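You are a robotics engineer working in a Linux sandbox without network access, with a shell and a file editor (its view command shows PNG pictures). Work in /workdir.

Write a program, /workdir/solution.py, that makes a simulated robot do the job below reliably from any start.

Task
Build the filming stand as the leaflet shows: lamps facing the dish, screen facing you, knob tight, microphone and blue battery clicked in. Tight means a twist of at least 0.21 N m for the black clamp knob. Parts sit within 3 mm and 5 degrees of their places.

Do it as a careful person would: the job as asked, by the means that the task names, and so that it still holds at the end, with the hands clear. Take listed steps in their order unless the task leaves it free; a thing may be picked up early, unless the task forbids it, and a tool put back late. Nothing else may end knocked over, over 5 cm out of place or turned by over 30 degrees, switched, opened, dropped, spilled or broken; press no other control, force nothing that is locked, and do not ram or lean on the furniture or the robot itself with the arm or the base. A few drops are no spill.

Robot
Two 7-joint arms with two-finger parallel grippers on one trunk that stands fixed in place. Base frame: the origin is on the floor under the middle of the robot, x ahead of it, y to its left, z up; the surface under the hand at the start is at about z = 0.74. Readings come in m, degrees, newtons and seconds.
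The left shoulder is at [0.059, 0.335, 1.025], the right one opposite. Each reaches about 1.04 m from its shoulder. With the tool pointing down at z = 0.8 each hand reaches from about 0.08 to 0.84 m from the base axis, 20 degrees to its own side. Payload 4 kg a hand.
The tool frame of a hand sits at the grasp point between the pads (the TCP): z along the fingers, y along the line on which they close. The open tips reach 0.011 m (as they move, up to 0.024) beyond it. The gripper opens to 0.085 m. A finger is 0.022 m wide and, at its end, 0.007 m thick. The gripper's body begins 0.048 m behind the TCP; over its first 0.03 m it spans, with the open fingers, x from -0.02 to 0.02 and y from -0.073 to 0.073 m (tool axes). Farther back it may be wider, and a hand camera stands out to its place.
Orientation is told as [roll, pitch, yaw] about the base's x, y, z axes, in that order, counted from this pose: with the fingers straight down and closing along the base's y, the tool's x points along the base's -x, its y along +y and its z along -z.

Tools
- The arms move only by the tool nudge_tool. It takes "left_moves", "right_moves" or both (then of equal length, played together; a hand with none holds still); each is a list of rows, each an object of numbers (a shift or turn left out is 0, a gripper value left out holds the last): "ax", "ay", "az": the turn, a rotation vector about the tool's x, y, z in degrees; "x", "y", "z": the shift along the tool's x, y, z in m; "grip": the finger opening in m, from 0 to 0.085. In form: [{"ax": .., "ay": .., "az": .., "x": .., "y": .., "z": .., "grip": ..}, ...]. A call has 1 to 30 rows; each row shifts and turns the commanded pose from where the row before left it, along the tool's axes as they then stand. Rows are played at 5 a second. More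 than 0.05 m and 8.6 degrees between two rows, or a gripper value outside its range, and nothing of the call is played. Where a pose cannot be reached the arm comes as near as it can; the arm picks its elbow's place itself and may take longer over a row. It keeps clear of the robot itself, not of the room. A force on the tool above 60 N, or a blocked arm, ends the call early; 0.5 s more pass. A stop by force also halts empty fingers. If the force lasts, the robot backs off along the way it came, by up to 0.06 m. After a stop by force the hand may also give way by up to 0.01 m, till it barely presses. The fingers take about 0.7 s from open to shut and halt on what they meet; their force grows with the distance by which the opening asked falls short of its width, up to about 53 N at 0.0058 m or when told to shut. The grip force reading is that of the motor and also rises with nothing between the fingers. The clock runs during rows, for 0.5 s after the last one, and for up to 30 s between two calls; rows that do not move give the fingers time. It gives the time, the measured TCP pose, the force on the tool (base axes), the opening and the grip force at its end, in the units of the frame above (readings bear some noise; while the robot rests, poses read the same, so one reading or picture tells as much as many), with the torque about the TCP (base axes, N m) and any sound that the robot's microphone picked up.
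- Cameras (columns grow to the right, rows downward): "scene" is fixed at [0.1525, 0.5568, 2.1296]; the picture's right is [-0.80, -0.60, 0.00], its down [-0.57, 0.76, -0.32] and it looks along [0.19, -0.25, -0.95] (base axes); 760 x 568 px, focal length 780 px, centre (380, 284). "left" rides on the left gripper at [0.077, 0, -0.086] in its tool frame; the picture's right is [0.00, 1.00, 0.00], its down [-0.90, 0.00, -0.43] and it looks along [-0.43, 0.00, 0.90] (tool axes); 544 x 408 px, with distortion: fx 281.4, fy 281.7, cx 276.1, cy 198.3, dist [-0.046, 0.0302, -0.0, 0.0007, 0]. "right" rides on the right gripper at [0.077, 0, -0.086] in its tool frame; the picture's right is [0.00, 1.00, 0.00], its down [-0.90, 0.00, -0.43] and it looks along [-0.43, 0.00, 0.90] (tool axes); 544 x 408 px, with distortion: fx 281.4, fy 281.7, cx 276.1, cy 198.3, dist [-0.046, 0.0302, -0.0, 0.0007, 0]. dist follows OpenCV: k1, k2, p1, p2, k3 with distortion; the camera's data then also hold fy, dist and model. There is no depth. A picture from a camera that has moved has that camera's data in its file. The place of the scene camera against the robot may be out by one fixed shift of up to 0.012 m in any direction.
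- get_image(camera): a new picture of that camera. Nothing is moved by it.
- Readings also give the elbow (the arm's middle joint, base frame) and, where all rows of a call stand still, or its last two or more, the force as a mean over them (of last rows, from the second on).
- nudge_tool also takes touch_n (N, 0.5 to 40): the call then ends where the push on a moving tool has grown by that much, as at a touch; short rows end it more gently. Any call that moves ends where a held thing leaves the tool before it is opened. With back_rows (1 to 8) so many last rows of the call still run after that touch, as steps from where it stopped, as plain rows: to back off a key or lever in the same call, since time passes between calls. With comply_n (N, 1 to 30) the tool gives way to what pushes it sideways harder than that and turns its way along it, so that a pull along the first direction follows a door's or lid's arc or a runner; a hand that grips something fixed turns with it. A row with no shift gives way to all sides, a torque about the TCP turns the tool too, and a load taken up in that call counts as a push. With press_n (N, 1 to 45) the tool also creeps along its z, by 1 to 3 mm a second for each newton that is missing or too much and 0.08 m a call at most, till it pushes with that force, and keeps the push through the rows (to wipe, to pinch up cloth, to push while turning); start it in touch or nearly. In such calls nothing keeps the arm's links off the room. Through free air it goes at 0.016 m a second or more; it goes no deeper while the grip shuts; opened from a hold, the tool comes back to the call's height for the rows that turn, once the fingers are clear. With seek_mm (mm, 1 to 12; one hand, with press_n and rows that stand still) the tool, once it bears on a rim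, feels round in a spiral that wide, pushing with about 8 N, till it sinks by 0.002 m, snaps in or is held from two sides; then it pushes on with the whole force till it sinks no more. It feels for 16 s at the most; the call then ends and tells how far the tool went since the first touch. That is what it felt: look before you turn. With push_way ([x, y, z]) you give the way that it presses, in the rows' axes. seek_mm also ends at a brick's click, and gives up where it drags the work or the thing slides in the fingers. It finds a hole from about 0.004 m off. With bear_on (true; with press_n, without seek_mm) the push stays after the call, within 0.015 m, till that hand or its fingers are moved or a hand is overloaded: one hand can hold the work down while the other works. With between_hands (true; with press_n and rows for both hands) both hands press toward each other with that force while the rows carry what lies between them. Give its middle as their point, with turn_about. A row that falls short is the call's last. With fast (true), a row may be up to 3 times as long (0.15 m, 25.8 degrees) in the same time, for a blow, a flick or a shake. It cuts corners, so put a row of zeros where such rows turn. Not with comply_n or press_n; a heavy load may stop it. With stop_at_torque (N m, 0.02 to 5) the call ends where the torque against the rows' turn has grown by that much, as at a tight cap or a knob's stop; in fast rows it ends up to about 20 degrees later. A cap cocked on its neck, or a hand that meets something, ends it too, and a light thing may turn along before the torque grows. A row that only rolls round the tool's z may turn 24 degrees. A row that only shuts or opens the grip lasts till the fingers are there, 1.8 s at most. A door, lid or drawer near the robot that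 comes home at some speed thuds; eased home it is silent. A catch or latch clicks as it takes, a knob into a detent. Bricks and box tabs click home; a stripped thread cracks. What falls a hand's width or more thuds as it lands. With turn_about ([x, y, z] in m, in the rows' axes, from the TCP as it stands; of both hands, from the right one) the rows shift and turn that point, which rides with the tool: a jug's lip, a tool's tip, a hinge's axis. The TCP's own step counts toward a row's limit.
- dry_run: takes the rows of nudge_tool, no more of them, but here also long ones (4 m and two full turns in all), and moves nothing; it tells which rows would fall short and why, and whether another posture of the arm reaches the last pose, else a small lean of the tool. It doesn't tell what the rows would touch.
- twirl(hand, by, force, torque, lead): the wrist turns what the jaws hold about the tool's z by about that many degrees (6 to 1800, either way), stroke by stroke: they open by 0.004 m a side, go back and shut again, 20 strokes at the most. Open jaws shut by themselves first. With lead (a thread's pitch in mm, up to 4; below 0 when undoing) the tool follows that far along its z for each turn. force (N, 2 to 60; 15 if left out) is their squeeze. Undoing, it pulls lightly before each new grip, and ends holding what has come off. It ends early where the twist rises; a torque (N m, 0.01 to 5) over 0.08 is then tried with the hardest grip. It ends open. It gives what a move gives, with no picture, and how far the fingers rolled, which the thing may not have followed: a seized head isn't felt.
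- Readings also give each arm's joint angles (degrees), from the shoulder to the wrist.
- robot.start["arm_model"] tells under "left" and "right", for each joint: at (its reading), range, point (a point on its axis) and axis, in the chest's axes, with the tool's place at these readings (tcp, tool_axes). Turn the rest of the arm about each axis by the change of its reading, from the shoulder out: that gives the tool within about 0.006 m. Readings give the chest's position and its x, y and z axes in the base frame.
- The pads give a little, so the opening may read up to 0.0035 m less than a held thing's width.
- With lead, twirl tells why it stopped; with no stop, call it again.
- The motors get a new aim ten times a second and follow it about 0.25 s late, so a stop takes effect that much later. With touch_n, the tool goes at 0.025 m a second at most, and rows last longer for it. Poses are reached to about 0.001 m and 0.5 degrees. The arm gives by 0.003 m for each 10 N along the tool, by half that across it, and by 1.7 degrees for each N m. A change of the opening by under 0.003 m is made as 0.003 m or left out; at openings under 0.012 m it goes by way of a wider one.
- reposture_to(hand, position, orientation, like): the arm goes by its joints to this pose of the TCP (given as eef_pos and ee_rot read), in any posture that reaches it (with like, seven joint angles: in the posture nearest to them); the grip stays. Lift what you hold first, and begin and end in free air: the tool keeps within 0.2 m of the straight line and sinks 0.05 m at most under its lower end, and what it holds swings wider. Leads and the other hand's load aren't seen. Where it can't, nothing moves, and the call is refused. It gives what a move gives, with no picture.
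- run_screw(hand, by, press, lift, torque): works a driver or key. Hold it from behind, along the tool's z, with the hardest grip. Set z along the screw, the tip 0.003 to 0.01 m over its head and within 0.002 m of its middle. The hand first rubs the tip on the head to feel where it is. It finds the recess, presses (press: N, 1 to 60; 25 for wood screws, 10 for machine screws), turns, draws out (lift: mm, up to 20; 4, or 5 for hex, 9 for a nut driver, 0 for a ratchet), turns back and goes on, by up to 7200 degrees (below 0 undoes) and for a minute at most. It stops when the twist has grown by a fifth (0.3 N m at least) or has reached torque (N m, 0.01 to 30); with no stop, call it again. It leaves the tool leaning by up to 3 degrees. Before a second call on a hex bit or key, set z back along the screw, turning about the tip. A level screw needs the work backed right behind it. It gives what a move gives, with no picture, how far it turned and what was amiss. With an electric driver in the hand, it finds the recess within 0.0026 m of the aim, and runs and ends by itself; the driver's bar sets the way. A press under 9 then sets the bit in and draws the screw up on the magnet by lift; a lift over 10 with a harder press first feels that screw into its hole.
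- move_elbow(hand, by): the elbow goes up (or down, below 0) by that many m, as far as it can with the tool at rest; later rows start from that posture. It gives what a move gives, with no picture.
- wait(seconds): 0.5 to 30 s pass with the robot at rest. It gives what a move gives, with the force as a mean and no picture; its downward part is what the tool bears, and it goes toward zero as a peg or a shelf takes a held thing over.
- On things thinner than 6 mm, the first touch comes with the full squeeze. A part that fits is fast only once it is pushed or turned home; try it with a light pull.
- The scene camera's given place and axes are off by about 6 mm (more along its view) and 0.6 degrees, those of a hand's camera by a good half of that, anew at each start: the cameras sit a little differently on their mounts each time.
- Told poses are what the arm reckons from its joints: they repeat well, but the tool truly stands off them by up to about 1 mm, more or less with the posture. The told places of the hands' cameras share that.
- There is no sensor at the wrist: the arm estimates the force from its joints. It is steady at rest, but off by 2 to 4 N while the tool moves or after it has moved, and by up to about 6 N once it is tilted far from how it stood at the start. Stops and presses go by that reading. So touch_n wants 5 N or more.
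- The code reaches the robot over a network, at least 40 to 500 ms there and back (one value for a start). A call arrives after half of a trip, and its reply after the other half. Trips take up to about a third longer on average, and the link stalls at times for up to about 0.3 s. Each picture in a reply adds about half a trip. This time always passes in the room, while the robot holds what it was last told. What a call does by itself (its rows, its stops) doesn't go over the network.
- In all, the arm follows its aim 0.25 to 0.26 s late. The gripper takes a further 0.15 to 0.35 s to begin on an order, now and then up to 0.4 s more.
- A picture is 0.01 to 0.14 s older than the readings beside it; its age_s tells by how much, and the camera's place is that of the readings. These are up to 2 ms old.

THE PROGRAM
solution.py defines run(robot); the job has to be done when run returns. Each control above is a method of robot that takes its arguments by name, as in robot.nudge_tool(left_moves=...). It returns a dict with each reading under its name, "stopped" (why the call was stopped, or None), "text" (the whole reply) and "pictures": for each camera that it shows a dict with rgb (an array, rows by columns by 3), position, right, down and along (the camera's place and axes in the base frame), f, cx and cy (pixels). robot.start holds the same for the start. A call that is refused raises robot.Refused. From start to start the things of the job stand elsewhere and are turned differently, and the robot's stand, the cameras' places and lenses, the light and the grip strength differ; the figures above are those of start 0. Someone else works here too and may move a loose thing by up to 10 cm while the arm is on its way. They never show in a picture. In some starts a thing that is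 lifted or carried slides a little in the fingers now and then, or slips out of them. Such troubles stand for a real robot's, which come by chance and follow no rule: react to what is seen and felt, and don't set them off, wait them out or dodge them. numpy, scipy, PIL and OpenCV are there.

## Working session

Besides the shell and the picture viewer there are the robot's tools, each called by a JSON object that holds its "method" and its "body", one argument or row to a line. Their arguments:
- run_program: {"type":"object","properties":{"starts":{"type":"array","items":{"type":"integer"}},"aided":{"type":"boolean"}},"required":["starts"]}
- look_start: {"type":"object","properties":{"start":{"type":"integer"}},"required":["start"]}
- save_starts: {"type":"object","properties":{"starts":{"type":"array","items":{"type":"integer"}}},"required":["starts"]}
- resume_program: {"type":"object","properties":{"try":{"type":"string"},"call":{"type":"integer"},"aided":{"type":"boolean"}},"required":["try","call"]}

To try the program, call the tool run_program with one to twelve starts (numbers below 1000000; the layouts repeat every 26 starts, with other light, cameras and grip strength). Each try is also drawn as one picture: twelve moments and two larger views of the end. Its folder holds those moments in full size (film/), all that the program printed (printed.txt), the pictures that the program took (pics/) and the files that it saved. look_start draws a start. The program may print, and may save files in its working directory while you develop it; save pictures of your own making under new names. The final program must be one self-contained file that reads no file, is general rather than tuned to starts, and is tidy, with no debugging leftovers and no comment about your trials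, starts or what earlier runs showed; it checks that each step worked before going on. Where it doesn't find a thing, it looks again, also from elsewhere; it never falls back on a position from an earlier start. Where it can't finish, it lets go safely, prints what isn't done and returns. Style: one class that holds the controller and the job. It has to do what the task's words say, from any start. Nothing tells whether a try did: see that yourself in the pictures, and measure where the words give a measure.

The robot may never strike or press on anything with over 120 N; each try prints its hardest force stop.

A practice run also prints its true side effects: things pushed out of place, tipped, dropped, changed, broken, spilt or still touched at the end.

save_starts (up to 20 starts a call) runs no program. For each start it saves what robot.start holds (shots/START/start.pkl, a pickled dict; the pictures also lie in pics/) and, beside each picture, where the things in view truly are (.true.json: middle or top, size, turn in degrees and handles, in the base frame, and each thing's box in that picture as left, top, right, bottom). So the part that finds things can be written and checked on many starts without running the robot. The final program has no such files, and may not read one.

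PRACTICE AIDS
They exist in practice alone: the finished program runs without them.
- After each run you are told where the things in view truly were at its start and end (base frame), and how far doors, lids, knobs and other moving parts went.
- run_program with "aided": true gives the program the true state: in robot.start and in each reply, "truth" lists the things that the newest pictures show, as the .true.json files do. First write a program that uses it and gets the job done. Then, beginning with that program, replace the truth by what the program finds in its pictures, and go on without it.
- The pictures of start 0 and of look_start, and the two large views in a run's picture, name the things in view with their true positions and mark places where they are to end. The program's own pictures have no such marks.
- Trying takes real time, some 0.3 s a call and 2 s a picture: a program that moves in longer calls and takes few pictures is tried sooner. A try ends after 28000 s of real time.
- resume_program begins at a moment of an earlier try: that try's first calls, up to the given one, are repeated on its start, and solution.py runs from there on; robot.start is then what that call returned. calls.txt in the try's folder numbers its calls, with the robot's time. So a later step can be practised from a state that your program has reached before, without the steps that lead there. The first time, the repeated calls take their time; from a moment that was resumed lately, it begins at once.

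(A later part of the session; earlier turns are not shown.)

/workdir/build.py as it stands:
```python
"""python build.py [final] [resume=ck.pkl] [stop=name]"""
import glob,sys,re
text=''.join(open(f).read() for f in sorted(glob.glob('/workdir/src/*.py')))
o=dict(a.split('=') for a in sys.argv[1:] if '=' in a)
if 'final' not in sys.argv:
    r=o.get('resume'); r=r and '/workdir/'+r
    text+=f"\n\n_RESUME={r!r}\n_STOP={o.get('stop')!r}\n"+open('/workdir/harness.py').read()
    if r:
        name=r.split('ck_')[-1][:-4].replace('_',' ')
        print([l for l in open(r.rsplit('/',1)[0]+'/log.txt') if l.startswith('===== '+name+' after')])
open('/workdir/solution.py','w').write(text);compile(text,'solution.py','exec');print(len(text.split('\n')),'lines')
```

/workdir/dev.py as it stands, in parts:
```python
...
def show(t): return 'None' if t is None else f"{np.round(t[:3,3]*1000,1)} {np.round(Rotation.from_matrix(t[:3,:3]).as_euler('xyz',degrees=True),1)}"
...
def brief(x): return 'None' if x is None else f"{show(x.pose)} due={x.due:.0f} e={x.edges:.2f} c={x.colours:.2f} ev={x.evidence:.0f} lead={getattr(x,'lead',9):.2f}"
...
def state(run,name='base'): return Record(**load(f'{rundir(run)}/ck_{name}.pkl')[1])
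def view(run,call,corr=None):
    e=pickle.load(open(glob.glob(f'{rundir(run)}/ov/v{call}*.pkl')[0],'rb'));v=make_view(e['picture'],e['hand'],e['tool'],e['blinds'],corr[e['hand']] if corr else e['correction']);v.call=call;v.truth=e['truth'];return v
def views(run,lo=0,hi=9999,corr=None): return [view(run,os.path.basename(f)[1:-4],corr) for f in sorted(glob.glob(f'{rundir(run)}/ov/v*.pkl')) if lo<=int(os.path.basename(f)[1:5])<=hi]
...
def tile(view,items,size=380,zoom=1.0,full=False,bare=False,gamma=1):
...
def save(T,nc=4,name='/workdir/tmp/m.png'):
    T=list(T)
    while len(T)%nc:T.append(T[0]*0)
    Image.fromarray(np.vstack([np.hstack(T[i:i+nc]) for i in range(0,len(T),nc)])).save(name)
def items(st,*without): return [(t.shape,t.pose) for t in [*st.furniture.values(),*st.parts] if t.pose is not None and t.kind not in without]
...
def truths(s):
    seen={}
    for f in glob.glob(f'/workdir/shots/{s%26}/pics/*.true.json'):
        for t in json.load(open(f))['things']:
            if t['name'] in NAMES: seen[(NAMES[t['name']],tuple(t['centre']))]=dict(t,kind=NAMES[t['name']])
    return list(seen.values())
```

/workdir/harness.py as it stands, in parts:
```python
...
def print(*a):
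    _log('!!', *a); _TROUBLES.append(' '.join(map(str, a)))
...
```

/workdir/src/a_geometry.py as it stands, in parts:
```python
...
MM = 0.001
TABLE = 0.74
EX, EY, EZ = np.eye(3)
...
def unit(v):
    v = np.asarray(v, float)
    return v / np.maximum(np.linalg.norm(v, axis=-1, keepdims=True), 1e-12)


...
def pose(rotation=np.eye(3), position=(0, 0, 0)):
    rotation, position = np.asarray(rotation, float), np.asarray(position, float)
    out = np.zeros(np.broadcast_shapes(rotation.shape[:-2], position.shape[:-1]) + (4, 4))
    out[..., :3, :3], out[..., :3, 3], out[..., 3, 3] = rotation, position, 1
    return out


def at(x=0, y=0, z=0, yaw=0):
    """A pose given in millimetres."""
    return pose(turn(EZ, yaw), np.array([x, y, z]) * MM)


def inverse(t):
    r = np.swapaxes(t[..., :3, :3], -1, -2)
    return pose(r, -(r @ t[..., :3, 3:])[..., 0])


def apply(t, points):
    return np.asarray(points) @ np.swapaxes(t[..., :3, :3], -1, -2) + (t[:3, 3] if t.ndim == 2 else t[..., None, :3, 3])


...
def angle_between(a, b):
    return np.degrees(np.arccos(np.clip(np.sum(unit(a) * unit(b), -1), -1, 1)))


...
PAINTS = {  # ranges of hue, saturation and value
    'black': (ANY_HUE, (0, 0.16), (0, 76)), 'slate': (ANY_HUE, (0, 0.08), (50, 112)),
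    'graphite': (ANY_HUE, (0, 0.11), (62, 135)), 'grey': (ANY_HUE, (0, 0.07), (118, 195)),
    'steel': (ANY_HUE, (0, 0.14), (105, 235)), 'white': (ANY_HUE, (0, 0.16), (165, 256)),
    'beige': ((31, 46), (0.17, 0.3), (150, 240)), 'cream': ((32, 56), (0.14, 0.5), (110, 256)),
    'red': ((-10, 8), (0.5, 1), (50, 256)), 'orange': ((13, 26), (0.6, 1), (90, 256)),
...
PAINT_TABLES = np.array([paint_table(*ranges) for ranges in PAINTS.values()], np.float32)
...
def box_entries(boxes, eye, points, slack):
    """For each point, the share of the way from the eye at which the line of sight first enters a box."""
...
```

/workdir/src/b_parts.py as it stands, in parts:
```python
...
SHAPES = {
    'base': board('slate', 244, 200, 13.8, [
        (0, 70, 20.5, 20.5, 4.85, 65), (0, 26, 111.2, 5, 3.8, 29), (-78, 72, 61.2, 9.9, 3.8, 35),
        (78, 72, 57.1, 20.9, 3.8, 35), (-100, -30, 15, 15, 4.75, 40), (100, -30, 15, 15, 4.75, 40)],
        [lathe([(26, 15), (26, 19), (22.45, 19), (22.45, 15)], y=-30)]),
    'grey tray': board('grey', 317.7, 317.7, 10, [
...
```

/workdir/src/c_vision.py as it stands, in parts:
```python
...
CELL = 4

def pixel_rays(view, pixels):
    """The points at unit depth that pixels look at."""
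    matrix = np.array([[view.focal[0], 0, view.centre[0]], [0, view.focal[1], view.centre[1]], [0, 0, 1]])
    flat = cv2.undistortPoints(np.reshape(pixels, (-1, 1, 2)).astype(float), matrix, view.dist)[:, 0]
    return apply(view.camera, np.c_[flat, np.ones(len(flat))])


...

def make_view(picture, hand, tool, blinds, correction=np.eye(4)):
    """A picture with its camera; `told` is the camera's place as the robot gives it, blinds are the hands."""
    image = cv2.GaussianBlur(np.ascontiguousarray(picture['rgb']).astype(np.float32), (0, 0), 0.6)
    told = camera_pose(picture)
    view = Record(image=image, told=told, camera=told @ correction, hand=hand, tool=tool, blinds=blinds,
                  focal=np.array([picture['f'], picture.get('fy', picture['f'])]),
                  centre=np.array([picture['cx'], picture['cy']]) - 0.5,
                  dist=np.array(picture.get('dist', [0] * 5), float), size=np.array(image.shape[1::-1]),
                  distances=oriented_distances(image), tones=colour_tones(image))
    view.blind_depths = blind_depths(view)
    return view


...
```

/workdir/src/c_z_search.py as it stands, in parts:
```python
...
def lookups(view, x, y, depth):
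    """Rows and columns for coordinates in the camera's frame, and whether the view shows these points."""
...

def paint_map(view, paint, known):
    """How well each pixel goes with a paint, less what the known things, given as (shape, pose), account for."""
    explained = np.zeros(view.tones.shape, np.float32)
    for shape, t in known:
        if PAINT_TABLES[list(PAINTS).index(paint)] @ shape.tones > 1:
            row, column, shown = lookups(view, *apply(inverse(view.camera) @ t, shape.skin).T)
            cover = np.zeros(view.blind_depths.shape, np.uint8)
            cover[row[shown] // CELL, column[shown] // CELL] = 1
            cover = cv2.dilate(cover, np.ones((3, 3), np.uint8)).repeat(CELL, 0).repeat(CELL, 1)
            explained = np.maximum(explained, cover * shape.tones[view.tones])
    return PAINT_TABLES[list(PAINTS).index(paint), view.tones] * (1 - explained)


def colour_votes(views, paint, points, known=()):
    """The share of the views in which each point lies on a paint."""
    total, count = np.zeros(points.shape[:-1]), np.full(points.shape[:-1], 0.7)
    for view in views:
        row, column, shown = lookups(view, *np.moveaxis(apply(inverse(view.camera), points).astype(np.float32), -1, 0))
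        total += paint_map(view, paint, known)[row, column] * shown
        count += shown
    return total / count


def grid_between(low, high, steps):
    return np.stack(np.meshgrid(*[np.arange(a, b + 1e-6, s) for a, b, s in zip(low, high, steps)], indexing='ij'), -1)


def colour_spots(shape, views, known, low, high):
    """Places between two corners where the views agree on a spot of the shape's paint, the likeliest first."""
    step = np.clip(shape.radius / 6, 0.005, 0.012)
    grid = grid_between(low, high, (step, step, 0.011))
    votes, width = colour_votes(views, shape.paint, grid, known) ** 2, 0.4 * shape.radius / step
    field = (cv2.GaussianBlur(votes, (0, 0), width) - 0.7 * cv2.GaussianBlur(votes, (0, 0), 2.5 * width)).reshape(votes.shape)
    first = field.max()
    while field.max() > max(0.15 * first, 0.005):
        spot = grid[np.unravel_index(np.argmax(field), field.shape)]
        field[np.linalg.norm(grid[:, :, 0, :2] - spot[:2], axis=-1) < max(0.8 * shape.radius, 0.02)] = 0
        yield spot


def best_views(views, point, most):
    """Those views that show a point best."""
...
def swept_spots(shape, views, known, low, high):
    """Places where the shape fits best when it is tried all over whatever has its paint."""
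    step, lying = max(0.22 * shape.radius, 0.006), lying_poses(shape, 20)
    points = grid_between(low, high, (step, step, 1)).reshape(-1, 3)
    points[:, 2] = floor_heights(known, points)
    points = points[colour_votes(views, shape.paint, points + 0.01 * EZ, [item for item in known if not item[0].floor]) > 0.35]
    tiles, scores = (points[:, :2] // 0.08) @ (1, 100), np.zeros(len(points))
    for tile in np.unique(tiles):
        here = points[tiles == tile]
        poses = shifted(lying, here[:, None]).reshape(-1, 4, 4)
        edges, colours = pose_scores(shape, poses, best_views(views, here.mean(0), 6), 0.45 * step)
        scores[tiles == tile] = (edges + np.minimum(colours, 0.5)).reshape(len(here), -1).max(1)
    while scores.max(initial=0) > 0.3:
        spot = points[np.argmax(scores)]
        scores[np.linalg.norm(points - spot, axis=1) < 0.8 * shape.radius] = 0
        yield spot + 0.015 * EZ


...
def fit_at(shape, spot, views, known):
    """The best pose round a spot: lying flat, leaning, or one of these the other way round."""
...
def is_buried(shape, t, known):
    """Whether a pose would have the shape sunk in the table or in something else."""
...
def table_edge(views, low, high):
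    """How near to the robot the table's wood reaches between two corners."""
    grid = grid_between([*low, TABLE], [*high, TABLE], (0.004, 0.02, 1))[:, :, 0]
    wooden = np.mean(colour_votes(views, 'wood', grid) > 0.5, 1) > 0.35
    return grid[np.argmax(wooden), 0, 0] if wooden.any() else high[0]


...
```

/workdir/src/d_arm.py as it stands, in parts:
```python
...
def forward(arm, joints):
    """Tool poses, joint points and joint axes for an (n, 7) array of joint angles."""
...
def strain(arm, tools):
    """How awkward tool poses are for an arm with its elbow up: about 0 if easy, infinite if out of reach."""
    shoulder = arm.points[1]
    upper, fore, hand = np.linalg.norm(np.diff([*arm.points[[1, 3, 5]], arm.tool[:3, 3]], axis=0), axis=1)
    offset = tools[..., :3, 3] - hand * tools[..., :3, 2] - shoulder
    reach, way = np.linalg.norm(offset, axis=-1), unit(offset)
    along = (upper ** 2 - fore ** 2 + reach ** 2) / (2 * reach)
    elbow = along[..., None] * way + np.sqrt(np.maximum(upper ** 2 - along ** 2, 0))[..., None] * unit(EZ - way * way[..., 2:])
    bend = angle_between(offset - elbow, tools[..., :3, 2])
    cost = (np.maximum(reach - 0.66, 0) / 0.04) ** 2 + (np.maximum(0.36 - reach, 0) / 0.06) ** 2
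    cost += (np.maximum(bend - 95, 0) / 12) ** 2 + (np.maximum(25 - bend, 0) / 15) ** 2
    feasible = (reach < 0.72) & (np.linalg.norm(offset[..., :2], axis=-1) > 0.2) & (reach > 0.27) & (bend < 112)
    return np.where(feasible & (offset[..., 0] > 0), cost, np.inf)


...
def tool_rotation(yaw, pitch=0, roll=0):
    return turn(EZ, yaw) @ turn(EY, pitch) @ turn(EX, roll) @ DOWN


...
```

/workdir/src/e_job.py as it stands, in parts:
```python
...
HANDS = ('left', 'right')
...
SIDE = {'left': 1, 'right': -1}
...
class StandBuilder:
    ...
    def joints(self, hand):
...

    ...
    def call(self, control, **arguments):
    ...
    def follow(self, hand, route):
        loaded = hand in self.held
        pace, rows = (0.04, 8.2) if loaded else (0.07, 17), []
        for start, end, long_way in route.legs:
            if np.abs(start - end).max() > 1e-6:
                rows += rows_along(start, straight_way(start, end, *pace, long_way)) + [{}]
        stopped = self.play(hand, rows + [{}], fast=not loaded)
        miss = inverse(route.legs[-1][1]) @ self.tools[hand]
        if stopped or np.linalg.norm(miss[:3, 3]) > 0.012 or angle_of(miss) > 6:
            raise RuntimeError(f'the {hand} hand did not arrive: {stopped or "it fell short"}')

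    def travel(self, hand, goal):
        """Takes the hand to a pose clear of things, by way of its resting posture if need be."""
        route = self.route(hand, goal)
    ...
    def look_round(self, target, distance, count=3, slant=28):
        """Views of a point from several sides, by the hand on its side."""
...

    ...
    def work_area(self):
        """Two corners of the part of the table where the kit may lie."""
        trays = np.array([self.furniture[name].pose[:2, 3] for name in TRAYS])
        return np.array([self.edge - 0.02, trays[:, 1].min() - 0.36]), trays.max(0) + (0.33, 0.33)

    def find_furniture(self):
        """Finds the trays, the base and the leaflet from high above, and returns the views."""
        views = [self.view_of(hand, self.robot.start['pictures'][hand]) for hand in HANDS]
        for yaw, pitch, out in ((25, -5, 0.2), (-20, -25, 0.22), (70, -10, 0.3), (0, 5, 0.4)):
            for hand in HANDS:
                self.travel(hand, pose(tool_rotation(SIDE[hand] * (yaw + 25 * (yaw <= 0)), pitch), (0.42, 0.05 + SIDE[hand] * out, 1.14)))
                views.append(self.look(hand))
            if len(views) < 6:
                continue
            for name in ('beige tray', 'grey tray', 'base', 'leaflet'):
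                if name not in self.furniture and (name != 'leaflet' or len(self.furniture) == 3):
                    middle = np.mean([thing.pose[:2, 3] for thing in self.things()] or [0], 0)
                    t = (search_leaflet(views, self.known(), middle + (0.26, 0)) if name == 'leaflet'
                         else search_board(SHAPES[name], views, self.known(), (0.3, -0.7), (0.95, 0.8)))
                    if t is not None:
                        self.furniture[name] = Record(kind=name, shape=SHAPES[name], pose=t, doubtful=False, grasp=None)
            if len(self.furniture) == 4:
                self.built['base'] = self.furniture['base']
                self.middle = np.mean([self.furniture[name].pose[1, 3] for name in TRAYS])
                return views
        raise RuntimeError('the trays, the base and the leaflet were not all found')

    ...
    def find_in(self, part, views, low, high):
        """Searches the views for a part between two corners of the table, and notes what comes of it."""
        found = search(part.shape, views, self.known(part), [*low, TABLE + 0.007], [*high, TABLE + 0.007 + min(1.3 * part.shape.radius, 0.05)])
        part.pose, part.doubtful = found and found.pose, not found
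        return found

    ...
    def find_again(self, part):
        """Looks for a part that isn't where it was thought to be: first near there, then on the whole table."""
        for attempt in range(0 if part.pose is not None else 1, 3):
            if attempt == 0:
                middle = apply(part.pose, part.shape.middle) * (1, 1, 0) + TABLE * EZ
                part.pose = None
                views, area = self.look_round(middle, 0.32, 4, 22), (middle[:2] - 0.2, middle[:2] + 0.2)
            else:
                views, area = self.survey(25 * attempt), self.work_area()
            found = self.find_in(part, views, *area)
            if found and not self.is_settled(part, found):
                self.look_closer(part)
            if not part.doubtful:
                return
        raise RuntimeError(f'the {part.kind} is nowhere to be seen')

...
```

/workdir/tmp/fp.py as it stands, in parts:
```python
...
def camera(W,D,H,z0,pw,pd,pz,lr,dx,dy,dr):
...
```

```bash
cd /workdir && python - <<'E'
p='/workdir/src/d_arm.py';s=open(p).read()
s=s.replace("""    cost += (np.maximum(bend - 95, 0) / 12) ** 2 + (np.maximum(25 - bend, 0) / 15) ** 2
    feasible = (reach < 0.72) & (np.linalg.norm(offset[..., :2], axis=-1) > 0.2) & (reach > 0.27) & (bend < 112)
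    return np.where(feasible & (offset[..., 0] > 0), cost, np.inf)
""","""    lean = np.degrees(np.arcsin(np.clip(np.sum(unit(offset * (1, 1, 0)) * elbow, -1) / upper, -1, 1)))
    cost += (np.maximum(bend - 95, 0) / 12) ** 2 + (np.maximum(25 - bend, 0) / 15) ** 2 + (np.maximum(15 - lean, 0) / 6) ** 2
    feasible = (reach < 0.72) & (reach > 0.27) & (bend < 112) & (lean > 0) & (offset[..., 0] > 0)
    return np.where(feasible, cost, np.inf)


def elbow_swivel(arm, joints):
    \"\"\"By how many degrees the elbow is swung away from its highest place.\"\"\"
    shoulder, elbow, wrist = forward(arm, joints[None])[1][0, [1, 3, 5]]
    return angle_between(np.cross(wrist - shoulder, elbow - shoulder), np.cross(wrist - shoulder, EZ))
""")
open(p,'w').write(s)
p='/workdir/src/e_job.py';s=open(p).read()
s=s.replace("""            raise RuntimeError(f'the {hand} hand did not arrive: {stopped or "it fell short"}')
""","""            raise RuntimeError(f'the {hand} hand did not arrive: {stopped or "it fell short"}')
        if elbow_swivel(self.arms[hand], self.joints(hand)) > 22:
            self.call('move_elbow', hand=hand, by=0.3)
""")
s=s.replace("""        for yaw, pitch, out in ((25, -5, 0.2), (-20, -25, 0.22), (70, -10, 0.3), (0, 5, 0.4)):
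            for hand in HANDS:
                self.travel(hand, pose(tool_rotation(SIDE[hand] * (yaw + 25 * (yaw <= 0)), pitch), (0.42, 0.05 + SIDE[hand] * out, 1.14)))
""","""        for yaw, pitch, out in ((25, 0, 0.2), (15, -25, 0.22), (70, -10, 0.3), (25, 10, 0.4)):
            for hand in HANDS:
                wrist = pose(tool_rotation(SIDE[hand] * yaw, pitch), (0.45, 0.05 + SIDE[hand] * out, 1.42))
                self.travel(hand, wrist @ at(z=310))
""")
s=s.replace("min(1.3 * part.shape.radius, 0.05)","min(1.7 * part.shape.radius, 0.09)")
open(p,'w').write(s)
p='/workdir/src/c_z_search.py';s=open(p).read()
s=s.replace('''def paint_map(view, paint, known):
    """How well each pixel goes with a paint, less what the known things, given as (shape, pose), account for."""''','''def paint_map(view, paint, known, widest):
    """How well each pixel goes with a paint, less wide sheets and what known things, as (shape, pose), account for."""''')
s=s.replace('''    return PAINT_TABLES[list(PAINTS).index(paint), view.tones] * (1 - explained)


def colour_votes(views, paint, points, known=()):''','''    values = PAINT_TABLES[list(PAINTS).index(paint), view.tones] * (1 - explained)
    if widest:
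        _, labels, stats, _ = cv2.connectedComponentsWithStats((values > 0.6).astype(np.uint8))
        sheets = stats[:, cv2.CC_STAT_AREA] > (widest * view.focal[0] / (view.camera[2, 3] - TABLE)) ** 2
        values[(labels > 0) & sheets[labels]] = 0
    return values


def colour_votes(views, paint, points, known=(), widest=None):''')
s=s.replace("total += paint_map(view, paint, known)[row, column] * shown","total += paint_map(view, paint, known, widest)[row, column] * shown")
s=s.replace("colour_votes(views, shape.paint, grid, known) ** 2","colour_votes(views, shape.paint, grid, known, 2.2 * shape.radius) ** 2")
open(p,'w').write(s)
E
cat > tmp/a1.py <<'E'
from dev import *
r='013_start29';st=state(r);V=views(r,corr=st.corrections);K=items(st)
sh=SHAPES['power bank'];t=time.time()
print([s.round(3) for s in itertools.islice(colour_spots(sh,V,K,[.41,-.6,.747],[.96,.72,.837]),4)],time.time()-t)
save([(paint_map(v,'white',K,2.2*sh.radius)[::-2,::-2,None]*np.ones(3)*255).astype(np.uint8) for v in V[6:18]],4)
E
python tmp/a1.py
```

```text
[array([ 0.41, -0.42,  0.75]), array([ 0.41, -0.2 ,  0.77]), array([0.41, 0.01, 0.77]), array([ 0.41, -0.38,  0.75])] 0.4393656253814697
```

```bash
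cd /workdir && python - <<'E'
p='/workdir/src/c_z_search.py';s=open(p).read()
a=s.index("def paint_map");b=s.index("def grid_between")
s=s[:a]+'''def paint_map(view, paint, known=()):
    """How well each pixel goes with a paint, less what the known things, given as (shape, pose), account for."""
    explained = np.zeros(view.tones.shape, np.float32)
    for shape, t in known:
        if PAINT_TABLES[list(PAINTS).index(paint)] @ shape.tones > 1:
            row, column, shown = lookups(view, *apply(inverse(view.camera) @ t, shape.skin).T)
            cover = np.zeros(view.blind_depths.shape, np.uint8)
            cover[row[shown] // CELL, column[shown] // CELL] = 1
            cover = cv2.dilate(cover, np.ones((3, 3), np.uint8)).repeat(CELL, 0).repeat(CELL, 1)
            explained = np.maximum(explained, cover * shape.tones[view.tones])
    return PAINT_TABLES[list(PAINTS).index(paint), view.tones] * (1 - explained)


def part_map(view, shape, known, edge):
    """The paint map for a shape, less blobs that are too wide for it and the floor before the table's edge."""
    values, eye = paint_map(view, shape.paint, known), view.camera[:3, 3]
    _, labels, stats, _ = cv2.connectedComponentsWithStats((values > 0.6).astype(np.uint8))
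    sheets = stats[:, cv2.CC_STAT_AREA] > (2.2 * shape.radius * view.focal[0] / (eye[2] - TABLE)) ** 2
    floor = (cell_rays(view) - eye) @ np.cross(EY, (edge, 0, TABLE) - eye) > 0
    return values * ~((labels > 0) & sheets[labels] | floor.repeat(CELL, 0).repeat(CELL, 1))


def colour_votes(views, maps, points):
    """The share of the views in which each point lies on a paint, given a map of it for each view."""
    total, count = np.zeros(points.shape[:-1]), np.full(points.shape[:-1], 0.7)
    for view, values in zip(views, maps):
        row, column, shown = lookups(view, *np.moveaxis(apply(inverse(view.camera), points).astype(np.float32), -1, 0))
        total += values[row, column] * shown
        count += shown
    return total / count


'''+s[b:]
s=s.replace("""    votes, width = colour_votes(views, shape.paint, grid, known, 2.2 * shape.radius) ** 2, 0.4 * shape.radius / step
""","""    votes = colour_votes(views, (part_map(view, shape, known, low[0]) for view in views), grid) ** 2
    width = 0.4 * shape.radius / step
""")
s=s.replace("""    points = points[colour_votes(views, shape.paint, points + 0.01 * EZ, [item for item in known if not item[0].floor]) > 0.35]
""","""    parts = [item for item in known if not item[0].floor]
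    points = points[colour_votes(views, (paint_map(view, shape.paint, parts) for view in views), points + 0.01 * EZ) > 0.3]
""")
s=s.replace("colour_votes(views, 'wood', grid)","colour_votes(views, (paint_map(view, 'wood') for view in views), grid)")
open(p,'w').write(s)
p='/workdir/src/c_vision.py';s=open(p).read()
a=s.index("def pixel_rays");b=s.index("def make_view")
s=s[:a]+'''def cell_rays(view):
    """For each cell of a few pixels, the point at unit depth that it looks at."""
    pixels = (np.indices(view.size[::-1] // CELL)[::-1].transpose(1, 2, 0) + 0.5) * CELL
    matrix = np.array([[view.focal[0], 0, view.centre[0]], [0, view.focal[1], view.centre[1]], [0, 0, 1]])
    flat = cv2.undistortPoints(pixels.reshape(-1, 1, 2), matrix, view.dist).reshape(pixels.shape)
    return apply(view.camera, np.dstack([flat, np.ones(flat.shape[:2])]))


def blind_depths(view):
    """For each cell, the depth at which a hand blocks the sight."""
    rays = cell_rays(view)
    shares = box_entries(view.blinds, view.camera[:3, 3], rays.reshape(-1, 3), -1 * MM)
    return shares.reshape(rays.shape[:2]).astype(np.float32)


'''+s[b:]
open(p,'w').write(s)
E
cat > tmp/a1.py <<'E'
from dev import *
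r='013_start29';st=state(r);V=views(r,corr=st.corrections);K=items(st);print(st.edge,st.middle)
sh=SHAPES['power bank'];t=time.time()
print([s.round(3) for s in itertools.islice(colour_spots(sh,V,K,[.41,-.6,.747],[.96,.72,.837]),4)],time.time()-t)
save([(part_map(v,sh,K,.41)[::-2,::-2,None]*np.ones(3)*255).astype(np.uint8) for v in V[6:18]],4)
E
python tmp/a1.py
```

```text
0.4320000000000002 0.07322535036012091
[array([ 0.41, -0.41,  0.75]), array([ 0.41, -0.37,  0.75]), array([ 0.41, -0.45,  0.75]), array([0.82, 0.56, 0.78])] 0.48329734802246094
```

```bash
cd /workdir && python - <<'E'
p='/workdir/src/c_z_search.py';s=open(p).read()
s=s.replace("part_map(view, shape, known, low[0])","part_map(view, shape, known, low[0] + 0.01)")
open(p,'w').write(s)
p='/workdir/src/e_job.py';s=open(p).read()
s=s.replace("np.array([self.edge - 0.02, trays","np.array([self.edge, trays")
s=s.replace("""                views, area = self.look_round(middle, 0.32, 4, 22), (middle[:2] - 0.2, middle[:2] + 0.2)""","""                views = self.look_round(middle, 0.32, 4, 22)
                area = np.maximum(middle[:2] - 0.2, self.work_area()[0]), middle[:2] + 0.2""")
open(p,'w').write(s)
E
sed -i 's/\[.41,-.6/[.432,-.6/' tmp/a1.py; python tmp/a1.py; python build.py stop=base
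```

```text
0.4320000000000002 0.07322535036012091
[array([0.81, 0.56, 0.79]), array([0.84, 0.59, 0.75]), array([0.79, 0.52, 0.82]), array([0.59, 0.55, 0.75])] 0.5436599254608154
2444 lines
```

{"method": "run_program", "body": {
  "starts": [27,30,31,32,33,34]
}}

```text
start 27: the program ran to its end; ended at 154 s after 76 calls; force stops 0; side effects: none; picture: runs/014_start27/film.png
truly, at the start (base frame, m): camera stand base middle [0.433, 0.077, 0.772], turned 7.0 degrees; small tasting dish middle [0.347, 0.257, 0.763], turned 82.0 degrees; white reflector card middle [0.519, 0.468, 0.79], turned -94.0 degrees; blue monitor middle [0.508, 0.314, 0.807], turned -94.0 degrees; white power bank middle [0.681, 0.346, 0.75], turned 89.0 degrees; square column middle [0.6, 0.493, 0.843], turned -94.0 degrees; red boom middle [0.437, 0.429, 0.766], turned -175.0 degrees; small black camera middle [0.442, -0.183, 0.773], turned 171.0 degrees; orange windshield middle [0.504, -0.41, 0.762], turned 34.0 degrees; lamp stalk middle [0.595, 0.408, 0.795], turned -94.0 degrees; grey lamp head middle [0.33, -0.17, 0.775], turned -5.0 degrees; yellow lamp battery middle [0.479, -0.048, 0.746], turned 1.0 degrees; lamp diffuser middle [0.593, -0.13, 0.781], turned -90.0 degrees; lamp stalk middle [0.591, 0.348, 0.795], turned -94.0 degrees; grey lamp head middle [0.364, -0.23, 0.775], turned 162.0 degrees; yellow lamp battery middle [0.62, -0.193, 0.77], turned -105.0 degrees
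truly, at the end (base frame, m): camera stand base middle [0.433, 0.077, 0.772], turned 7.0 degrees; small tasting dish middle [0.347, 0.257, 0.763], turned 82.0 degrees; white reflector card middle [0.519, 0.468, 0.79], turned -94.0 degrees; blue monitor middle [0.508, 0.314, 0.807], turned -94.0 degrees; white power bank middle [0.681, 0.346, 0.75], turned 89.0 degrees; square column middle [0.6, 0.493, 0.843], turned -94.0 degrees; red boom middle [0.437, 0.429, 0.766], turned -175.0 degrees; small black camera middle [0.442, -0.183, 0.773], turned 171.0 degrees; orange windshield middle [0.504, -0.41, 0.762], turned 34.0 degrees; lamp stalk middle [0.595, 0.408, 0.795], turned -94.0 degrees; grey lamp head middle [0.33, -0.17, 0.775], turned -5.0 degrees; yellow lamp battery middle [0.479, -0.048, 0.746], turned 1.0 degrees; lamp diffuser middle [0.593, -0.13, 0.781], turned -90.0 degrees; lamp stalk middle [0.591, 0.348, 0.795], turned -94.0 degrees; grey lamp head middle [0.364, -0.23, 0.775], turned 162.0 degrees; yellow lamp battery middle [0.62, -0.193, 0.77], turned -105.0 degrees

troubles=0 calls=76 t=154 real=209 cpu=37

start 30: the program ran to its end; ended at 163 s after 78 calls; force stops 0; side effects: none; picture: runs/014_start30/film.png
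truly, at the start (base frame, m): camera stand base middle [0.472, 0.0, 0.772], turned 2.0 degrees; small tasting dish middle [0.509, 0.181, 0.763], turned -4.0 degrees; white reflector card middle [0.568, 0.365, 0.79], turned -90.0 degrees; blue monitor middle [0.568, 0.21, 0.807], turned -90.0 degrees; white power bank middle [0.648, 0.175, 0.792], turned -90.0 degrees; square column middle [0.648, 0.395, 0.843], turned -90.0 degrees; red boom middle [0.668, 0.486, 0.756], turned -88.0 degrees; small black camera middle [0.613, -0.486, 0.773], turned -93.0 degrees; orange windshield middle [0.433, -0.378, 0.768], turned 104.0 degrees; lamp stalk middle [0.648, 0.31, 0.795], turned -90.0 degrees; grey lamp head middle [0.404, -0.221, 0.775], turned 32.0 degrees; yellow lamp battery middle [0.683, -0.34, 0.77], turned -163.0 degrees; lamp diffuser middle [0.639, -0.246, 0.781], turned -93.0 degrees; lamp stalk middle [0.648, 0.25, 0.795], turned -90.0 degrees; grey lamp head middle [0.45, -0.518, 0.77], turned -11.0 degrees; yellow lamp battery middle [0.407, -0.292, 0.77], turned 119.0 degrees
truly, at the end (base frame, m): camera stand base middle [0.472, 0.0, 0.772], turned 2.0 degrees; small tasting dish middle [0.509, 0.181, 0.763], turned -4.0 degrees; white reflector card middle [0.568, 0.365, 0.79], turned -90.0 degrees; blue monitor middle [0.568, 0.21, 0.807], turned -90.0 degrees; white power bank middle [0.648, 0.175, 0.792], turned -90.0 degrees; square column middle [0.648, 0.395, 0.843], turned -90.0 degrees; red boom middle [0.668, 0.486, 0.756], turned -88.0 degrees; small black camera middle [0.613, -0.486, 0.773], turned -93.0 degrees; orange windshield middle [0.433, -0.378, 0.768], turned 104.0 degrees; lamp stalk middle [0.648, 0.31, 0.795],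 turned -90.0 degrees; grey lamp head middle [0.404, -0.221, 0.775], turned 32.0 degrees; yellow lamp battery middle [0.683, -0.34, 0.77], turned -163.0 degrees; lamp diffuser middle [0.639, -0.246, 0.781], turned -93.0 degrees; lamp stalk middle [0.648, 0.25, 0.795], turned -90.0 degrees; grey lamp head middle [0.45, -0.518, 0.77], turned -11.0 degrees; yellow lamp battery middle [0.407, -0.292, 0.77], turned 119.0 degrees

troubles=0 calls=78 t=163 real=239 cpu=47

start 31: the program ran to its end; ended at 137 s after 72 calls; force stops 0; side effects: none; picture: runs/014_start31/film.png
truly, at the start (base frame, m): camera stand base middle [0.572, 0.072, 0.772], turned -92.0 degrees; small tasting dish middle [0.458, 0.259, 0.763], turned 65.0 degrees; white reflector card middle [0.568, 0.465, 0.79], turned -90.0 degrees; blue monitor middle [0.568, 0.31, 0.807], turned -90.0 degrees; white power bank middle [0.648, 0.275, 0.792], turned -90.0 degrees; square column middle [0.648, 0.495, 0.843], turned -90.0 degrees; red boom middle [0.466, 0.42, 0.766], turned -23.0 degrees; small black camera middle [0.352, -0.415, 0.766], turned -158.0 degrees; orange windshield middle [0.651, -0.288, 0.768], turned 170.0 degrees; lamp stalk middle [0.648, 0.41, 0.795], turned -90.0 degrees; grey lamp head middle [0.396, -0.127, 0.775], turned -179.0 degrees; yellow lamp battery middle [0.496, -0.428, 0.755], turned -95.0 degrees; lamp diffuser middle [0.636, -0.134, 0.781], turned -89.0 degrees; lamp stalk middle [0.648, 0.35, 0.795], turned -90.0 degrees; grey lamp head middle [0.582, -0.364, 0.775], turned -118.0 degrees; yellow lamp battery middle [0.592, -0.237, 0.77], turned -44.0 degrees
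truly, at the end (base frame, m): camera stand base middle [0.572, 0.072, 0.772], turned -92.0 degrees; small tasting dish middle [0.458, 0.259, 0.763], turned 65.0 degrees; white reflector card middle [0.568, 0.465, 0.79], turned -90.0 degrees; blue monitor middle [0.568, 0.31, 0.807], turned -90.0 degrees; white power bank middle [0.648, 0.275, 0.792], turned -90.0 degrees; square column middle [0.648, 0.495, 0.843], turned -90.0 degrees; red boom middle [0.466, 0.42, 0.766], turned -23.0 degrees; small black camera middle [0.352, -0.415, 0.766], turned -158.0 degrees; orange windshield middle [0.651, -0.288, 0.768], turned 170.0 degrees; lamp stalk middle [0.648, 0.41, 0.795], turned -90.0 degrees; grey lamp head middle [0.396, -0.127, 0.775], turned -179.0 degrees; yellow lamp battery middle [0.496, -0.428, 0.755], turned -95.0 degrees; lamp diffuser middle [0.636, -0.134, 0.781], turned -89.0 degrees; lamp stalk middle [0.648, 0.35, 0.795], turned -90.0 degrees; grey lamp head middle [0.582, -0.364, 0.775], turned -118.0 degrees; yellow lamp battery middle [0.592, -0.237, 0.77], turned -44.0 degrees

troubles=0 calls=72 t=137 real=209 cpu=42

start 32: the program ran to its end; ended at 178 s after 80 calls; force stops 0; side effects: none; picture: runs/014_start32/film.png
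truly, at the start (base frame, m): camera stand base middle [0.682, 0.036, 0.772], turned -90.0 degrees; small tasting dish middle [0.587, 0.213, 0.763], turned -3.0 degrees; white reflector card middle [0.668, 0.415, 0.79], turned -90.0 degrees; blue monitor middle [0.668, 0.26, 0.807], turned -90.0 degrees; white power bank middle [0.789, 0.294, 0.792], turned -70.0 degrees; square column middle [0.748, 0.445, 0.843], turned -90.0 degrees; red boom middle [0.598, 0.425, 0.766], turned 178.0 degrees; small black camera middle [0.643, -0.438, 0.773], turned 116.0 degrees; orange windshield middle [0.61, -0.166, 0.768], turned -59.0 degrees; lamp stalk middle [0.748, 0.36, 0.795], turned -90.0 degrees; grey lamp head middle [0.479, -0.174, 0.775], turned -97.0 degrees; yellow lamp battery middle [0.543, -0.132, 0.77], turned 74.0 degrees; lamp diffuser middle [0.739, -0.182, 0.781], turned -89.0 degrees; lamp stalk middle [0.748, 0.3, 0.795], turned -90.0 degrees; grey lamp head middle [0.616, -0.314, 0.775], turned -154.0 degrees; yellow lamp battery middle [0.507, -0.346, 0.77], turned -20.0 degrees
truly, at the end (base frame, m): camera stand base middle [0.682, 0.036, 0.772], turned -90.0 degrees; small tasting dish middle [0.587, 0.213, 0.763], turned -3.0 degrees; white reflector card middle [0.668, 0.415, 0.79], turned -90.0 degrees; blue monitor middle [0.668, 0.26, 0.807], turned -90.0 degrees; white power bank middle [0.789, 0.294, 0.792], turned -70.0 degrees; square column middle [0.748, 0.445, 0.843], turned -90.0 degrees; red boom middle [0.598, 0.425, 0.766], turned 178.0 degrees; orange windshield middle [0.549, -0.238, 0.768], turned -109.0 degrees; lamp stalk middle [0.748, 0.36, 0.795], turned -90.0 degrees; grey lamp head middle [0.479, -0.174, 0.775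], turned -97.0 degrees; yellow lamp battery middle [0.543, -0.132, 0.77], turned 74.0 degrees; lamp diffuser middle [0.739, -0.182, 0.781], turned -89.0 degrees; lamp stalk middle [0.748, 0.3, 0.795], turned -90.0 degrees; black clamp knob middle [0.506, 0.411, 0.76], turned -85.0 degrees; microphone middle [0.447, -0.292, 0.75], turned 51.0 degrees; beige board middle [0.632, -0.284, 0.754], turned -89.0 degrees

troubles=0 calls=80 t=178 real=254 cpu=52

start 33: the program ran to its end; ended at 159 s after 81 calls; force stops 0; side effects: none; picture: runs/014_start33/film.png
truly, at the start (base frame, m): camera stand base middle [0.647, 0.043, 0.772], turned -90.0 degrees; small tasting dish middle [0.49, 0.232, 0.763], turned -94.0 degrees; white reflector card middle [0.668, 0.415, 0.79], turned -90.0 degrees; blue monitor middle [0.668, 0.26, 0.807], turned -90.0 degrees; white power bank middle [0.748, 0.225, 0.792], turned -90.0 degrees; square column middle [0.748, 0.445, 0.843], turned -90.0 degrees; red boom middle [0.542, 0.467, 0.766], turned 83.0 degrees; small black camera middle [0.617, -0.415, 0.774], turned -155.0 degrees; orange windshield middle [0.695, -0.438, 0.768], turned 19.0 degrees; lamp stalk middle [0.748, 0.36, 0.795], turned -90.0 degrees; grey lamp head middle [0.614, -0.207, 0.775], turned 101.0 degrees; yellow lamp battery middle [0.762, -0.301, 0.77], turned 78.0 degrees; lamp diffuser middle [0.735, -0.195, 0.781], turned -90.0 degrees; lamp stalk middle [0.748, 0.3, 0.795], turned -90.0 degrees; grey lamp head middle [0.477, -0.307, 0.775], turned 107.0 degrees; yellow lamp battery middle [0.779, -0.349, 0.77], turned 69.0 degrees
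truly, at the end (base frame, m): camera stand base middle [0.647, 0.043, 0.772], turned -90.0 degrees; small tasting dish middle [0.49, 0.232, 0.763], turned -94.0 degrees; white reflector card middle [0.668, 0.415, 0.79], turned -90.0 degrees; blue monitor middle [0.668, 0.26, 0.807], turned -90.0 degrees; white power bank middle [0.748, 0.225, 0.792], turned -90.0 degrees; square column middle [0.748, 0.445, 0.843], turned -90.0 degrees; red boom middle [0.542, 0.467, 0.766], turned 83.0 degrees; small black camera middle [0.617, -0.415, 0.774], turned -155.0 degrees; orange windshield middle [0.695, -0.438, 0.768], turned 19.0 degrees; lamp stalk middle [0.748, 0.36, 0.795], turned -90.0 degrees; grey lamp head middle [0.614, -0.207, 0.775], turned 101.0 degrees; yellow lamp battery middle [0.762, -0.301, 0.77], turned 78.0 degrees; lamp diffuser middle [0.735, -0.195, 0.781], turned -90.0 degrees; lamp stalk middle [0.748, 0.3, 0.795], turned -90.0 degrees; grey lamp head middle [0.477, -0.307, 0.775], turned 107.0 degrees; yellow lamp battery middle [0.779, -0.349, 0.77], turned 69.0 degrees

troubles=0 calls=81 t=159 real=246 cpu=53

start 34: the program ran to its end; ended at 163 s after 76 calls; force stops 0; side effects: none; picture: runs/014_start34/film.png
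truly, at the start (base frame, m): camera stand base middle [0.567, -0.02, 0.772], turned -95.0 degrees; small tasting dish middle [0.424, 0.214, 0.763], turned 165.0 degrees; white reflector card middle [0.61, 0.365, 0.79], turned -91.0 degrees; blue monitor middle [0.608, 0.21, 0.807], turned -91.0 degrees; white power bank middle [0.751, 0.259, 0.782], turned 94.0 degrees; square column middle [0.69, 0.394, 0.843], turned -91.0 degrees; red boom middle [0.514, 0.323, 0.766], turned 179.0 degrees; small black camera middle [0.528, -0.333, 0.773], turned -75.0 degrees; orange windshield middle [0.641, -0.403, 0.768], turned -107.0 degrees; lamp stalk middle [0.689, 0.309, 0.795], turned -91.0 degrees; grey lamp head middle [0.562, -0.205, 0.775], turned 176.0 degrees; yellow lamp battery middle [0.417, -0.155, 0.76], turned 71.0 degrees; lamp diffuser middle [0.693, -0.23, 0.781], turned -90.0 degrees; lamp stalk middle [0.688, 0.249, 0.795], turned -91.0 degrees; grey lamp head middle [0.615, -0.528, 0.758], turned -13.0 degrees; yellow lamp battery middle [0.72, -0.533, 0.746], turned 170.0 degrees
truly, at the end (base frame, m): camera stand base middle [0.567, -0.02, 0.772], turned -95.0 degrees; small tasting dish middle [0.424, 0.214, 0.763], turned 165.0 degrees; white reflector card middle [0.61, 0.365, 0.79], turned -91.0 degrees; blue monitor middle [0.608, 0.21, 0.807], turned -91.0 degrees; white power bank middle [0.751, 0.259, 0.782], turned 94.0 degrees; square column middle [0.69, 0.394, 0.843], turned -91.0 degrees; red boom middle [0.514, 0.323, 0.766], turned 179.0 degrees; small black camera middle [0.528, -0.333, 0.773], turned -75.0 degrees; orange windshield middle [0.641, -0.403, 0.768], turned -107.0 degrees; lamp stalk middle [0.689, 0.309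, 0.795], turned -91.0 degrees; grey lamp head middle [0.562, -0.205, 0.775], turned 176.0 degrees; yellow lamp battery middle [0.417, -0.155, 0.76], turned 71.0 degrees; lamp diffuser middle [0.693, -0.23, 0.781], turned -90.0 degrees; lamp stalk middle [0.688, 0.249, 0.795], turned -91.0 degrees; grey lamp head middle [0.615, -0.528, 0.758], turned -13.0 degrees; yellow lamp battery middle [0.72, -0.533, 0.746], turned 170.0 degrees

troubles=0 calls=76 t=162 real=239 cpu=48
```

```bash
cd /workdir && cat > tmp/found.py <<'E'
from dev import *
for r in sorted(sum([glob.glob(f'/workdir/runs/{a}*') for a in sys.argv[1:]],[])):
    s=int(r.split('start')[-1]);T=truths(s)
    if not os.path.exists(r+'/ck_base.pkl'): print(s,'NO CHECKPOINT');continue
    st=state(r);out=[];worst=0
    for p in st.parts:
        if p.pose is None: out.append(p.kind+' MISSING');continue
        c=apply(p.pose,p.shape.middle);d=[np.linalg.norm((c-t['centre'])[:2]) for t in T if t['kind']==p.kind]
        if d and min(d)>0.003 and p.kind!='diffuser': out.append(f'{p.kind} {min(d)*1000:.0f}')
    L=open(r+'/log.txt').read()
    print(s,'edge %.3f'%(st.edge-st.furniture['grey tray'].pose[0,3]),'leaf',show(st.furniture['leaflet'].pose),out,'closer:',[l.split('look_closer ')[1].split('@')[0] for l in L.split('\n') if '> look_closer' in l],'elbow',L.count('move_'),'unwind',L.count('> unwind'),'views',len(glob.glob(r+'/ov/v*')))
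E
python tmp/found.py 013 014; grep '#' runs/014_start33/log.txt | sed -E "s/\{'fast': True\}//; s/F=.*q=/q=/" | cut -c1-130 | head -34
```

```text
26 edge -0.199 leaf [711.7 104.5 741. ] [-30.    0.  -96.9] ['windshield MISSING'] closer: ['knob'] elbow 0 unwind 0 views 31
29 edge -0.201 leaf [912.4   6.  741. ] [-30.    0.  -86.8] ['power bank MISSING'] closer: [] elbow 0 unwind 1 views 28
27 edge -0.194 leaf [768.9  14.  741. ] [-30.    0.  -86.9] [] closer: ['windshield', 'knob'] elbow 9 unwind 0 views 34
30 edge -0.200 leaf [791.  -11.6 741. ] [-30.    0.  -78.4] [] closer: ['windshield', 'knob'] elbow 11 unwind 0 views 34
31 edge -0.201 leaf [740.  -15.2 741. ] [-30.    0.  -82.8] ['stalk 4', 'windshield MISSING'] closer: ['knob'] elbow 11 unwind 0 views 31
32 edge -0.200 leaf [871.4 -66.9 741. ] [-30.    0.  -87.8] ['windshield MISSING'] closer: ['windshield', 'head'] elbow 14 unwind 0 views 34
33 edge -0.201 leaf [914.1 115.1 741. ] [-30.    0.  -95.2] ['windshield MISSING'] closer: ['windshield', 'knob'] elbow 14 unwind 0 views 34
34 edge -0.193 leaf [834.8  52.9 741. ] [-30.    0.  -85.2] ['windshield MISSING'] closer: ['head', 'knob'] elbow 9 unwind 0 views 34
  #1 t=2 nudge l n=7  p=[ 449.1  249.3 1109.5] r=[ 0.  0. 25.] q=[-12  14 -30  81   7  87 136]  
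  #3 t=4 nudge r n=4  p=[ 449.4 -150.6 1110.1] r=[ -0.   0. -25.] q=[ -3  20 -42  75  14  90 118]  
  #5 t=6 nudge l n=5  p=[ 577.   303.7 1139.7] r=[  0. -25.  15.] q=[-13  13 -29  81  20  66 147]  
  #7 t=7 nudge r n=5  p=[ 576.7 -203.1 1139.9] r=[  0. -25. -15.] q=[ -5  19 -39  76  31  72 129]  
 #9 t=12 nudge r n=8  p=[ 410.  -505.9 1069.4] r=[  0.   0. -90.] q=[-41  12 -18  89   3  79 113]  
 #10 t=19 nudge l n=23  p=[535.5 343.2 994.6] r=[-0.  5. -0.] q=[  37   46   80   80  -42   93 -141]  
 #11 t=21 move_ l n=0 {'by': 0.3} p=[535.4 344.  995.4] r=[-0.  5. -0.] q=[  18   30   32   79  -15   80 -165]  left hand out of r
 #13 t=28 nudge l n=23  p=[750.  332.5 991.5] r=[  0. -10.  15.] q=[-14  61 -68  37  61  93 145]  
 #14 t=30 move_ l n=0 {'by': 0.3} p=[749.9 332.3 992.2] r=[  0. -10.  15.] q=[ -3  51 -12  38  13  82 160]  left hand out of reach
 #16 t=32 nudge l n=6  p=[663.5  94.1 941.7] r=[-12.   5.  15.] q=[  8  52 -20  48   3  79 144]  
 #18 t=34 nudge l n=7  p=[647.8 229.5 994.3] r=[-0.  5. 90.] q=[ 11  42   9  55 -11  83  87]  
 #20 t=36 nudge l n=6  p=[649.4 509.5 993.9] r=[ 0.  5. 90.] q=[-16  48  10  44 -12  91 113]  
 #22 t=39 nudge l n=9  p=[633.6  75.9 945.6] r=[  0.   5. 105.] q=[ 27  46  13  56 -14  76  60]  
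 #24 t=41 nudge l n=7  p=[481.6 342.5 995.5] r=[  0.   5. 180.] q=[ 26  16  37 100 -12  62  14]  
 #26 t=43 nudge l n=6  p=[696.6 344.1 979. ] r=[  -0.   20. -180.] q=[ 16  36  32  76 -25  54  19]  
 #28 t=46 nudge l n=7  p=[612.4  35.7 944.4] r=[  -0.    5. -165.] q=[ 45  48  36  58 -23  77 -30]  
 #29 t=47 move_ l n=0 {'by': 0.3} p=[612.7  35.9 944.5] r=[  -0.    5. -165.] q=[ 37  46  16  57  -8  74 -39]  left hand out of re
 #31 t=49 nudge l n=7  p=[648.6 176.4 994.7] r=[ -0.   5. -90.] q=[ 28  48  32  47 -18  91 -96]  
 #32 t=50 move_ l n=0 {'by': 0.3} p=[648.5 176.4 994.6] r=[ -0.   5. -90.] q=[ 28  47  30  47 -17  91 -96]  left hand out of reach
 #34 t=52 nudge l n=6  p=[647.2 456.5 995.6] r=[  0.   5. -90.] q=[  3  44  30  55 -15  84 -69]  
 #36 t=56 nudge l n=13  p=[ 410.4  552.4 1069.6] r=[-0.  0. 90.] q=[-79  38 -86  84  37  92  86]  
 #37 t=59 move_ l n=0 {'by': 0.3} p=[ 410.3  552.4 1069.6] r=[-0.  0. 90.] q=[-60  18 -38  84  11  81 112]  left hand out of reach
 #38 t=61 nudge r n=8  p=[ 532.3 -295.3  994.1] r=[-0.  5.  0.] q=[-18  34 -39  78  19  81 160]  
 #39 t=63 move_ r n=0 {'by': 0.3} p=[ 532.  -295.6  993.7] r=[-0.  5.  0.] q=[ -4  29 -12  78   6  78 171]  right hand out of reac
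 #41 t=70 nudge r n=23  p=[ 746.6 -307.1  993.5] r=[ -0. -10.  15.] q=[  19   58   68   42  -58   92 -146]  
 #42 t=72 move_ r n=0 {'by': 0.3} p=[ 746.9 -306.7  993.7] r=[ -0. -10.  15.] q=[  10   50   28   41  -25   83 -157]  right hand o
 #44 t=78 nudge r n=21  p=[650.3  -9.  940.5] r=[ 12.   5. -30.] q=[  5  61 -63  48  44  80 104]  
 #45 t=80 move_ r n=0 {'by': 0.3} p=[650.1  -8.  941.2] r=[ 12.   5. -30.] q=[ 16  52 -20  49   5  73 120]  right hand out of reac
 #47 t=82 nudge r n=6  p=[ 645.7 -182.2  995.8] r=[  0.   5. -90.] q=[ 9 43 -7 53  0 83 76]  
 #49 t=84 nudge r n=6  p=[ 645.4 -461.9  996.6] r=[ -0.   5. -90.] q=[-17  44  -5  50  -1  87 104]  
 #51 t=87 nudge r n=9  p=[635.6  12.6 945.9] r=[   0.    5. -105.] q=[28 53 -4 41 -1 82 45]  
 #53 t=90 nudge r n=7  p=[ 480.  -295.6  994.4] r=[  -0.    5. -180.] q=[ 18  15  17 100  -5  61   1]  
 #55 t=92 nudge r n=6  p=[ 693.6 -294.8  978.8] r=[  -0.   20. -180.] q=[ 13  34  17  76 -12  52   5]  
 #57 t=95 nudge r n=8  p=[612.3  53.8 944.8] r=[ -0.   5. 165.] q=[ 42  54  20  40 -13  84 -45]  
```

```bash
cd /workdir && grep -A6 'find_in windshield' runs/014_start3{1,3,4}/log.txt | grep -v '#' | cut -c1-170 | grep -A1 'find_in wind'; grep -A12 'look_closer wind' runs/014_start33/log.txt | cut -c1-150;  cat > tmp/a1.py <<'E'
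from dev import *
T=[]
for r,s in(('014_start31',31),('014_start33',33),('014_start34',34)):
    st=state(r);V=views(r,corr=st.corrections);K=items(st)
    sh=SHAPES['windshield'];c=np.array([t['centre'] for t in truths(s) if t['kind']=='windshield'][0]);near=best_views(V,c,8)
    f=fit_at(sh,c,near,K);print(c,brief(f),is_buried(sh,f.pose,K))
    T+=[tile(v,[(sh,f.pose)]+K,200,0.6) for v in near[:6]]
save(T,6)
E
python tmp/a1.py
```

```text
runs/014_start31/log.txt: > find_in windshield@None [28] [ 0.33 -0.6 ] [0.86 0.72]
runs/014_start31/log.txt- < find_in cpu=4.7 None
--
runs/014_start33/log.txt: > find_in windshield@None [28] [ 0.43 -0.66] [0.96 0.67]
runs/014_start33/log.txt- < find_in cpu=4.3 found([ 696.2 -438.4  750.8][ -1.6  -0.7 112.1] due=743 e=0.51 c=0.89 lead=0.51)
--
runs/014_start34/log.txt: > find_in windshield@None [28] [ 0.38 -0.69] [0.91 0.62]
runs/014_start34/log.txt- < find_in cpu=4.7 None
 > look_closer windshield@[ 696.2 -438.4  750.8][ -1.6  -0.7 112.1]
  #64 t=132 nudge r n=5 {'fast': True} p=[ 699.9 -342.8  823.9] r=[-25.  35.  60.] F=[ 0.2  0.2 -1.7] w=85.3 g=0 q=[  39   72   58   62  -12   64 -118
  #65 t=134 move_ r n=0 {'by': 0.3} p=[ 699.9 -343.   824.5] r=[-25.  35.  60.] F=[-0.7 -0.3 -1.8] w=85.3 g=0 q=[  23   62   13   61   33   68 -143]  
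  #67 t=136 nudge r n=5 {'fast': True} p=[ 667.4 -399.4  867.6] r=[-25. -10.  60.] F=[ 0.2 -1.6 -0.8] w=85.3 g=0 q=[ -12   37   -9   98   21   20 -135
  #69 t=139 nudge r n=5 {'fast': True} p=[ 695.5 -449.3  877.6] r=[ -0. -25.  90.] F=[-0.7  1.2 -0.4] w=85.3 g=0 q=[-31  66 -36  38   8  87 -78]  
  #70 t=141 move_ r n=0 {'by': 0.3} p=[ 695.5 -449.3  877.8] r=[ -0. -25.  90.] F=[-0.5  1.2 -0.4] w=85.3 g=0 q=[-31  66 -35  38   8  87 -78]  right h
 > look_closer knob@[538. 304. 750.][ 0.3 -0.6 -5.4]
  #72 t=145 nudge r n=13 {'fast': True} p=[ 410.7 -507.4 1070.8] r=[  0.  -0. -90.] F=[-1.5  0.9  0.2] w=85.3 g=0 q=[-77  40 -94  87  40  94  75]  
  #73 t=148 move_ r n=0 {'by': 0.3} p=[ 411.2 -507.5 1071.1] r=[ -0.  -0. -90.] F=[ 0.3  0.7 -0.5] w=85.3 g=0 q=[-40  12 -17  88   4  80 113]  right h
  #74 t=150 nudge l n=7 {'fast': True} p=[534.6 392.4 816.2] r=[ 12.  35. 105.] F=[-0.3 -0.4 -1.4] w=85.3 g=0 q=[-46  58 -37  83  -2  63 100]  
  #75 t=152 move_ l n=0 {'by': 0.3} p=[534.6 392.1 816.6] r=[ 12.  35. 105.] F=[-0.8 -0.9 -2. ] w=85.3 g=0 q=[-30  52  -5  84 -29  68 121]  left hand 
  #77 t=154 nudge l n=5 {'fast': True} p=[496.5 370.3 831.4] r=[-25.  20.  90.] F=[-0.3 -1.7 -1. ] w=85.3 g=0 q=[-47  35 -31 126 -58  11 165]  
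  #79 t=157 nudge l n=5 {'fast': True} p=[512.8 318.3 861. ] r=[-12. -10. 105.] F=[-0.6 -0.7 -0.4] w=85.3 g=0 q=[ 43  35  48 111 -21  37  89]  
[ 0.65 -0.29  0.77] [ 650.4 -288.5  776.1] [180.    1.6 173.4] due=1082 e=0.49 c=0.88 ev=238 lead=0.09 True
[ 0.69 -0.44  0.77] [ 695.8 -438.4  750.3] [ 1.6  0.2 -1.3] due=1109 e=0.50 c=0.90 ev=253 lead=0.10 False
[ 0.64 -0.4   0.77] [ 639.9 -402.2  777.6] [179.4  -2.6  -8.1] due=1413 e=0.44 c=0.90 ev=254 lead=0.06 True
```

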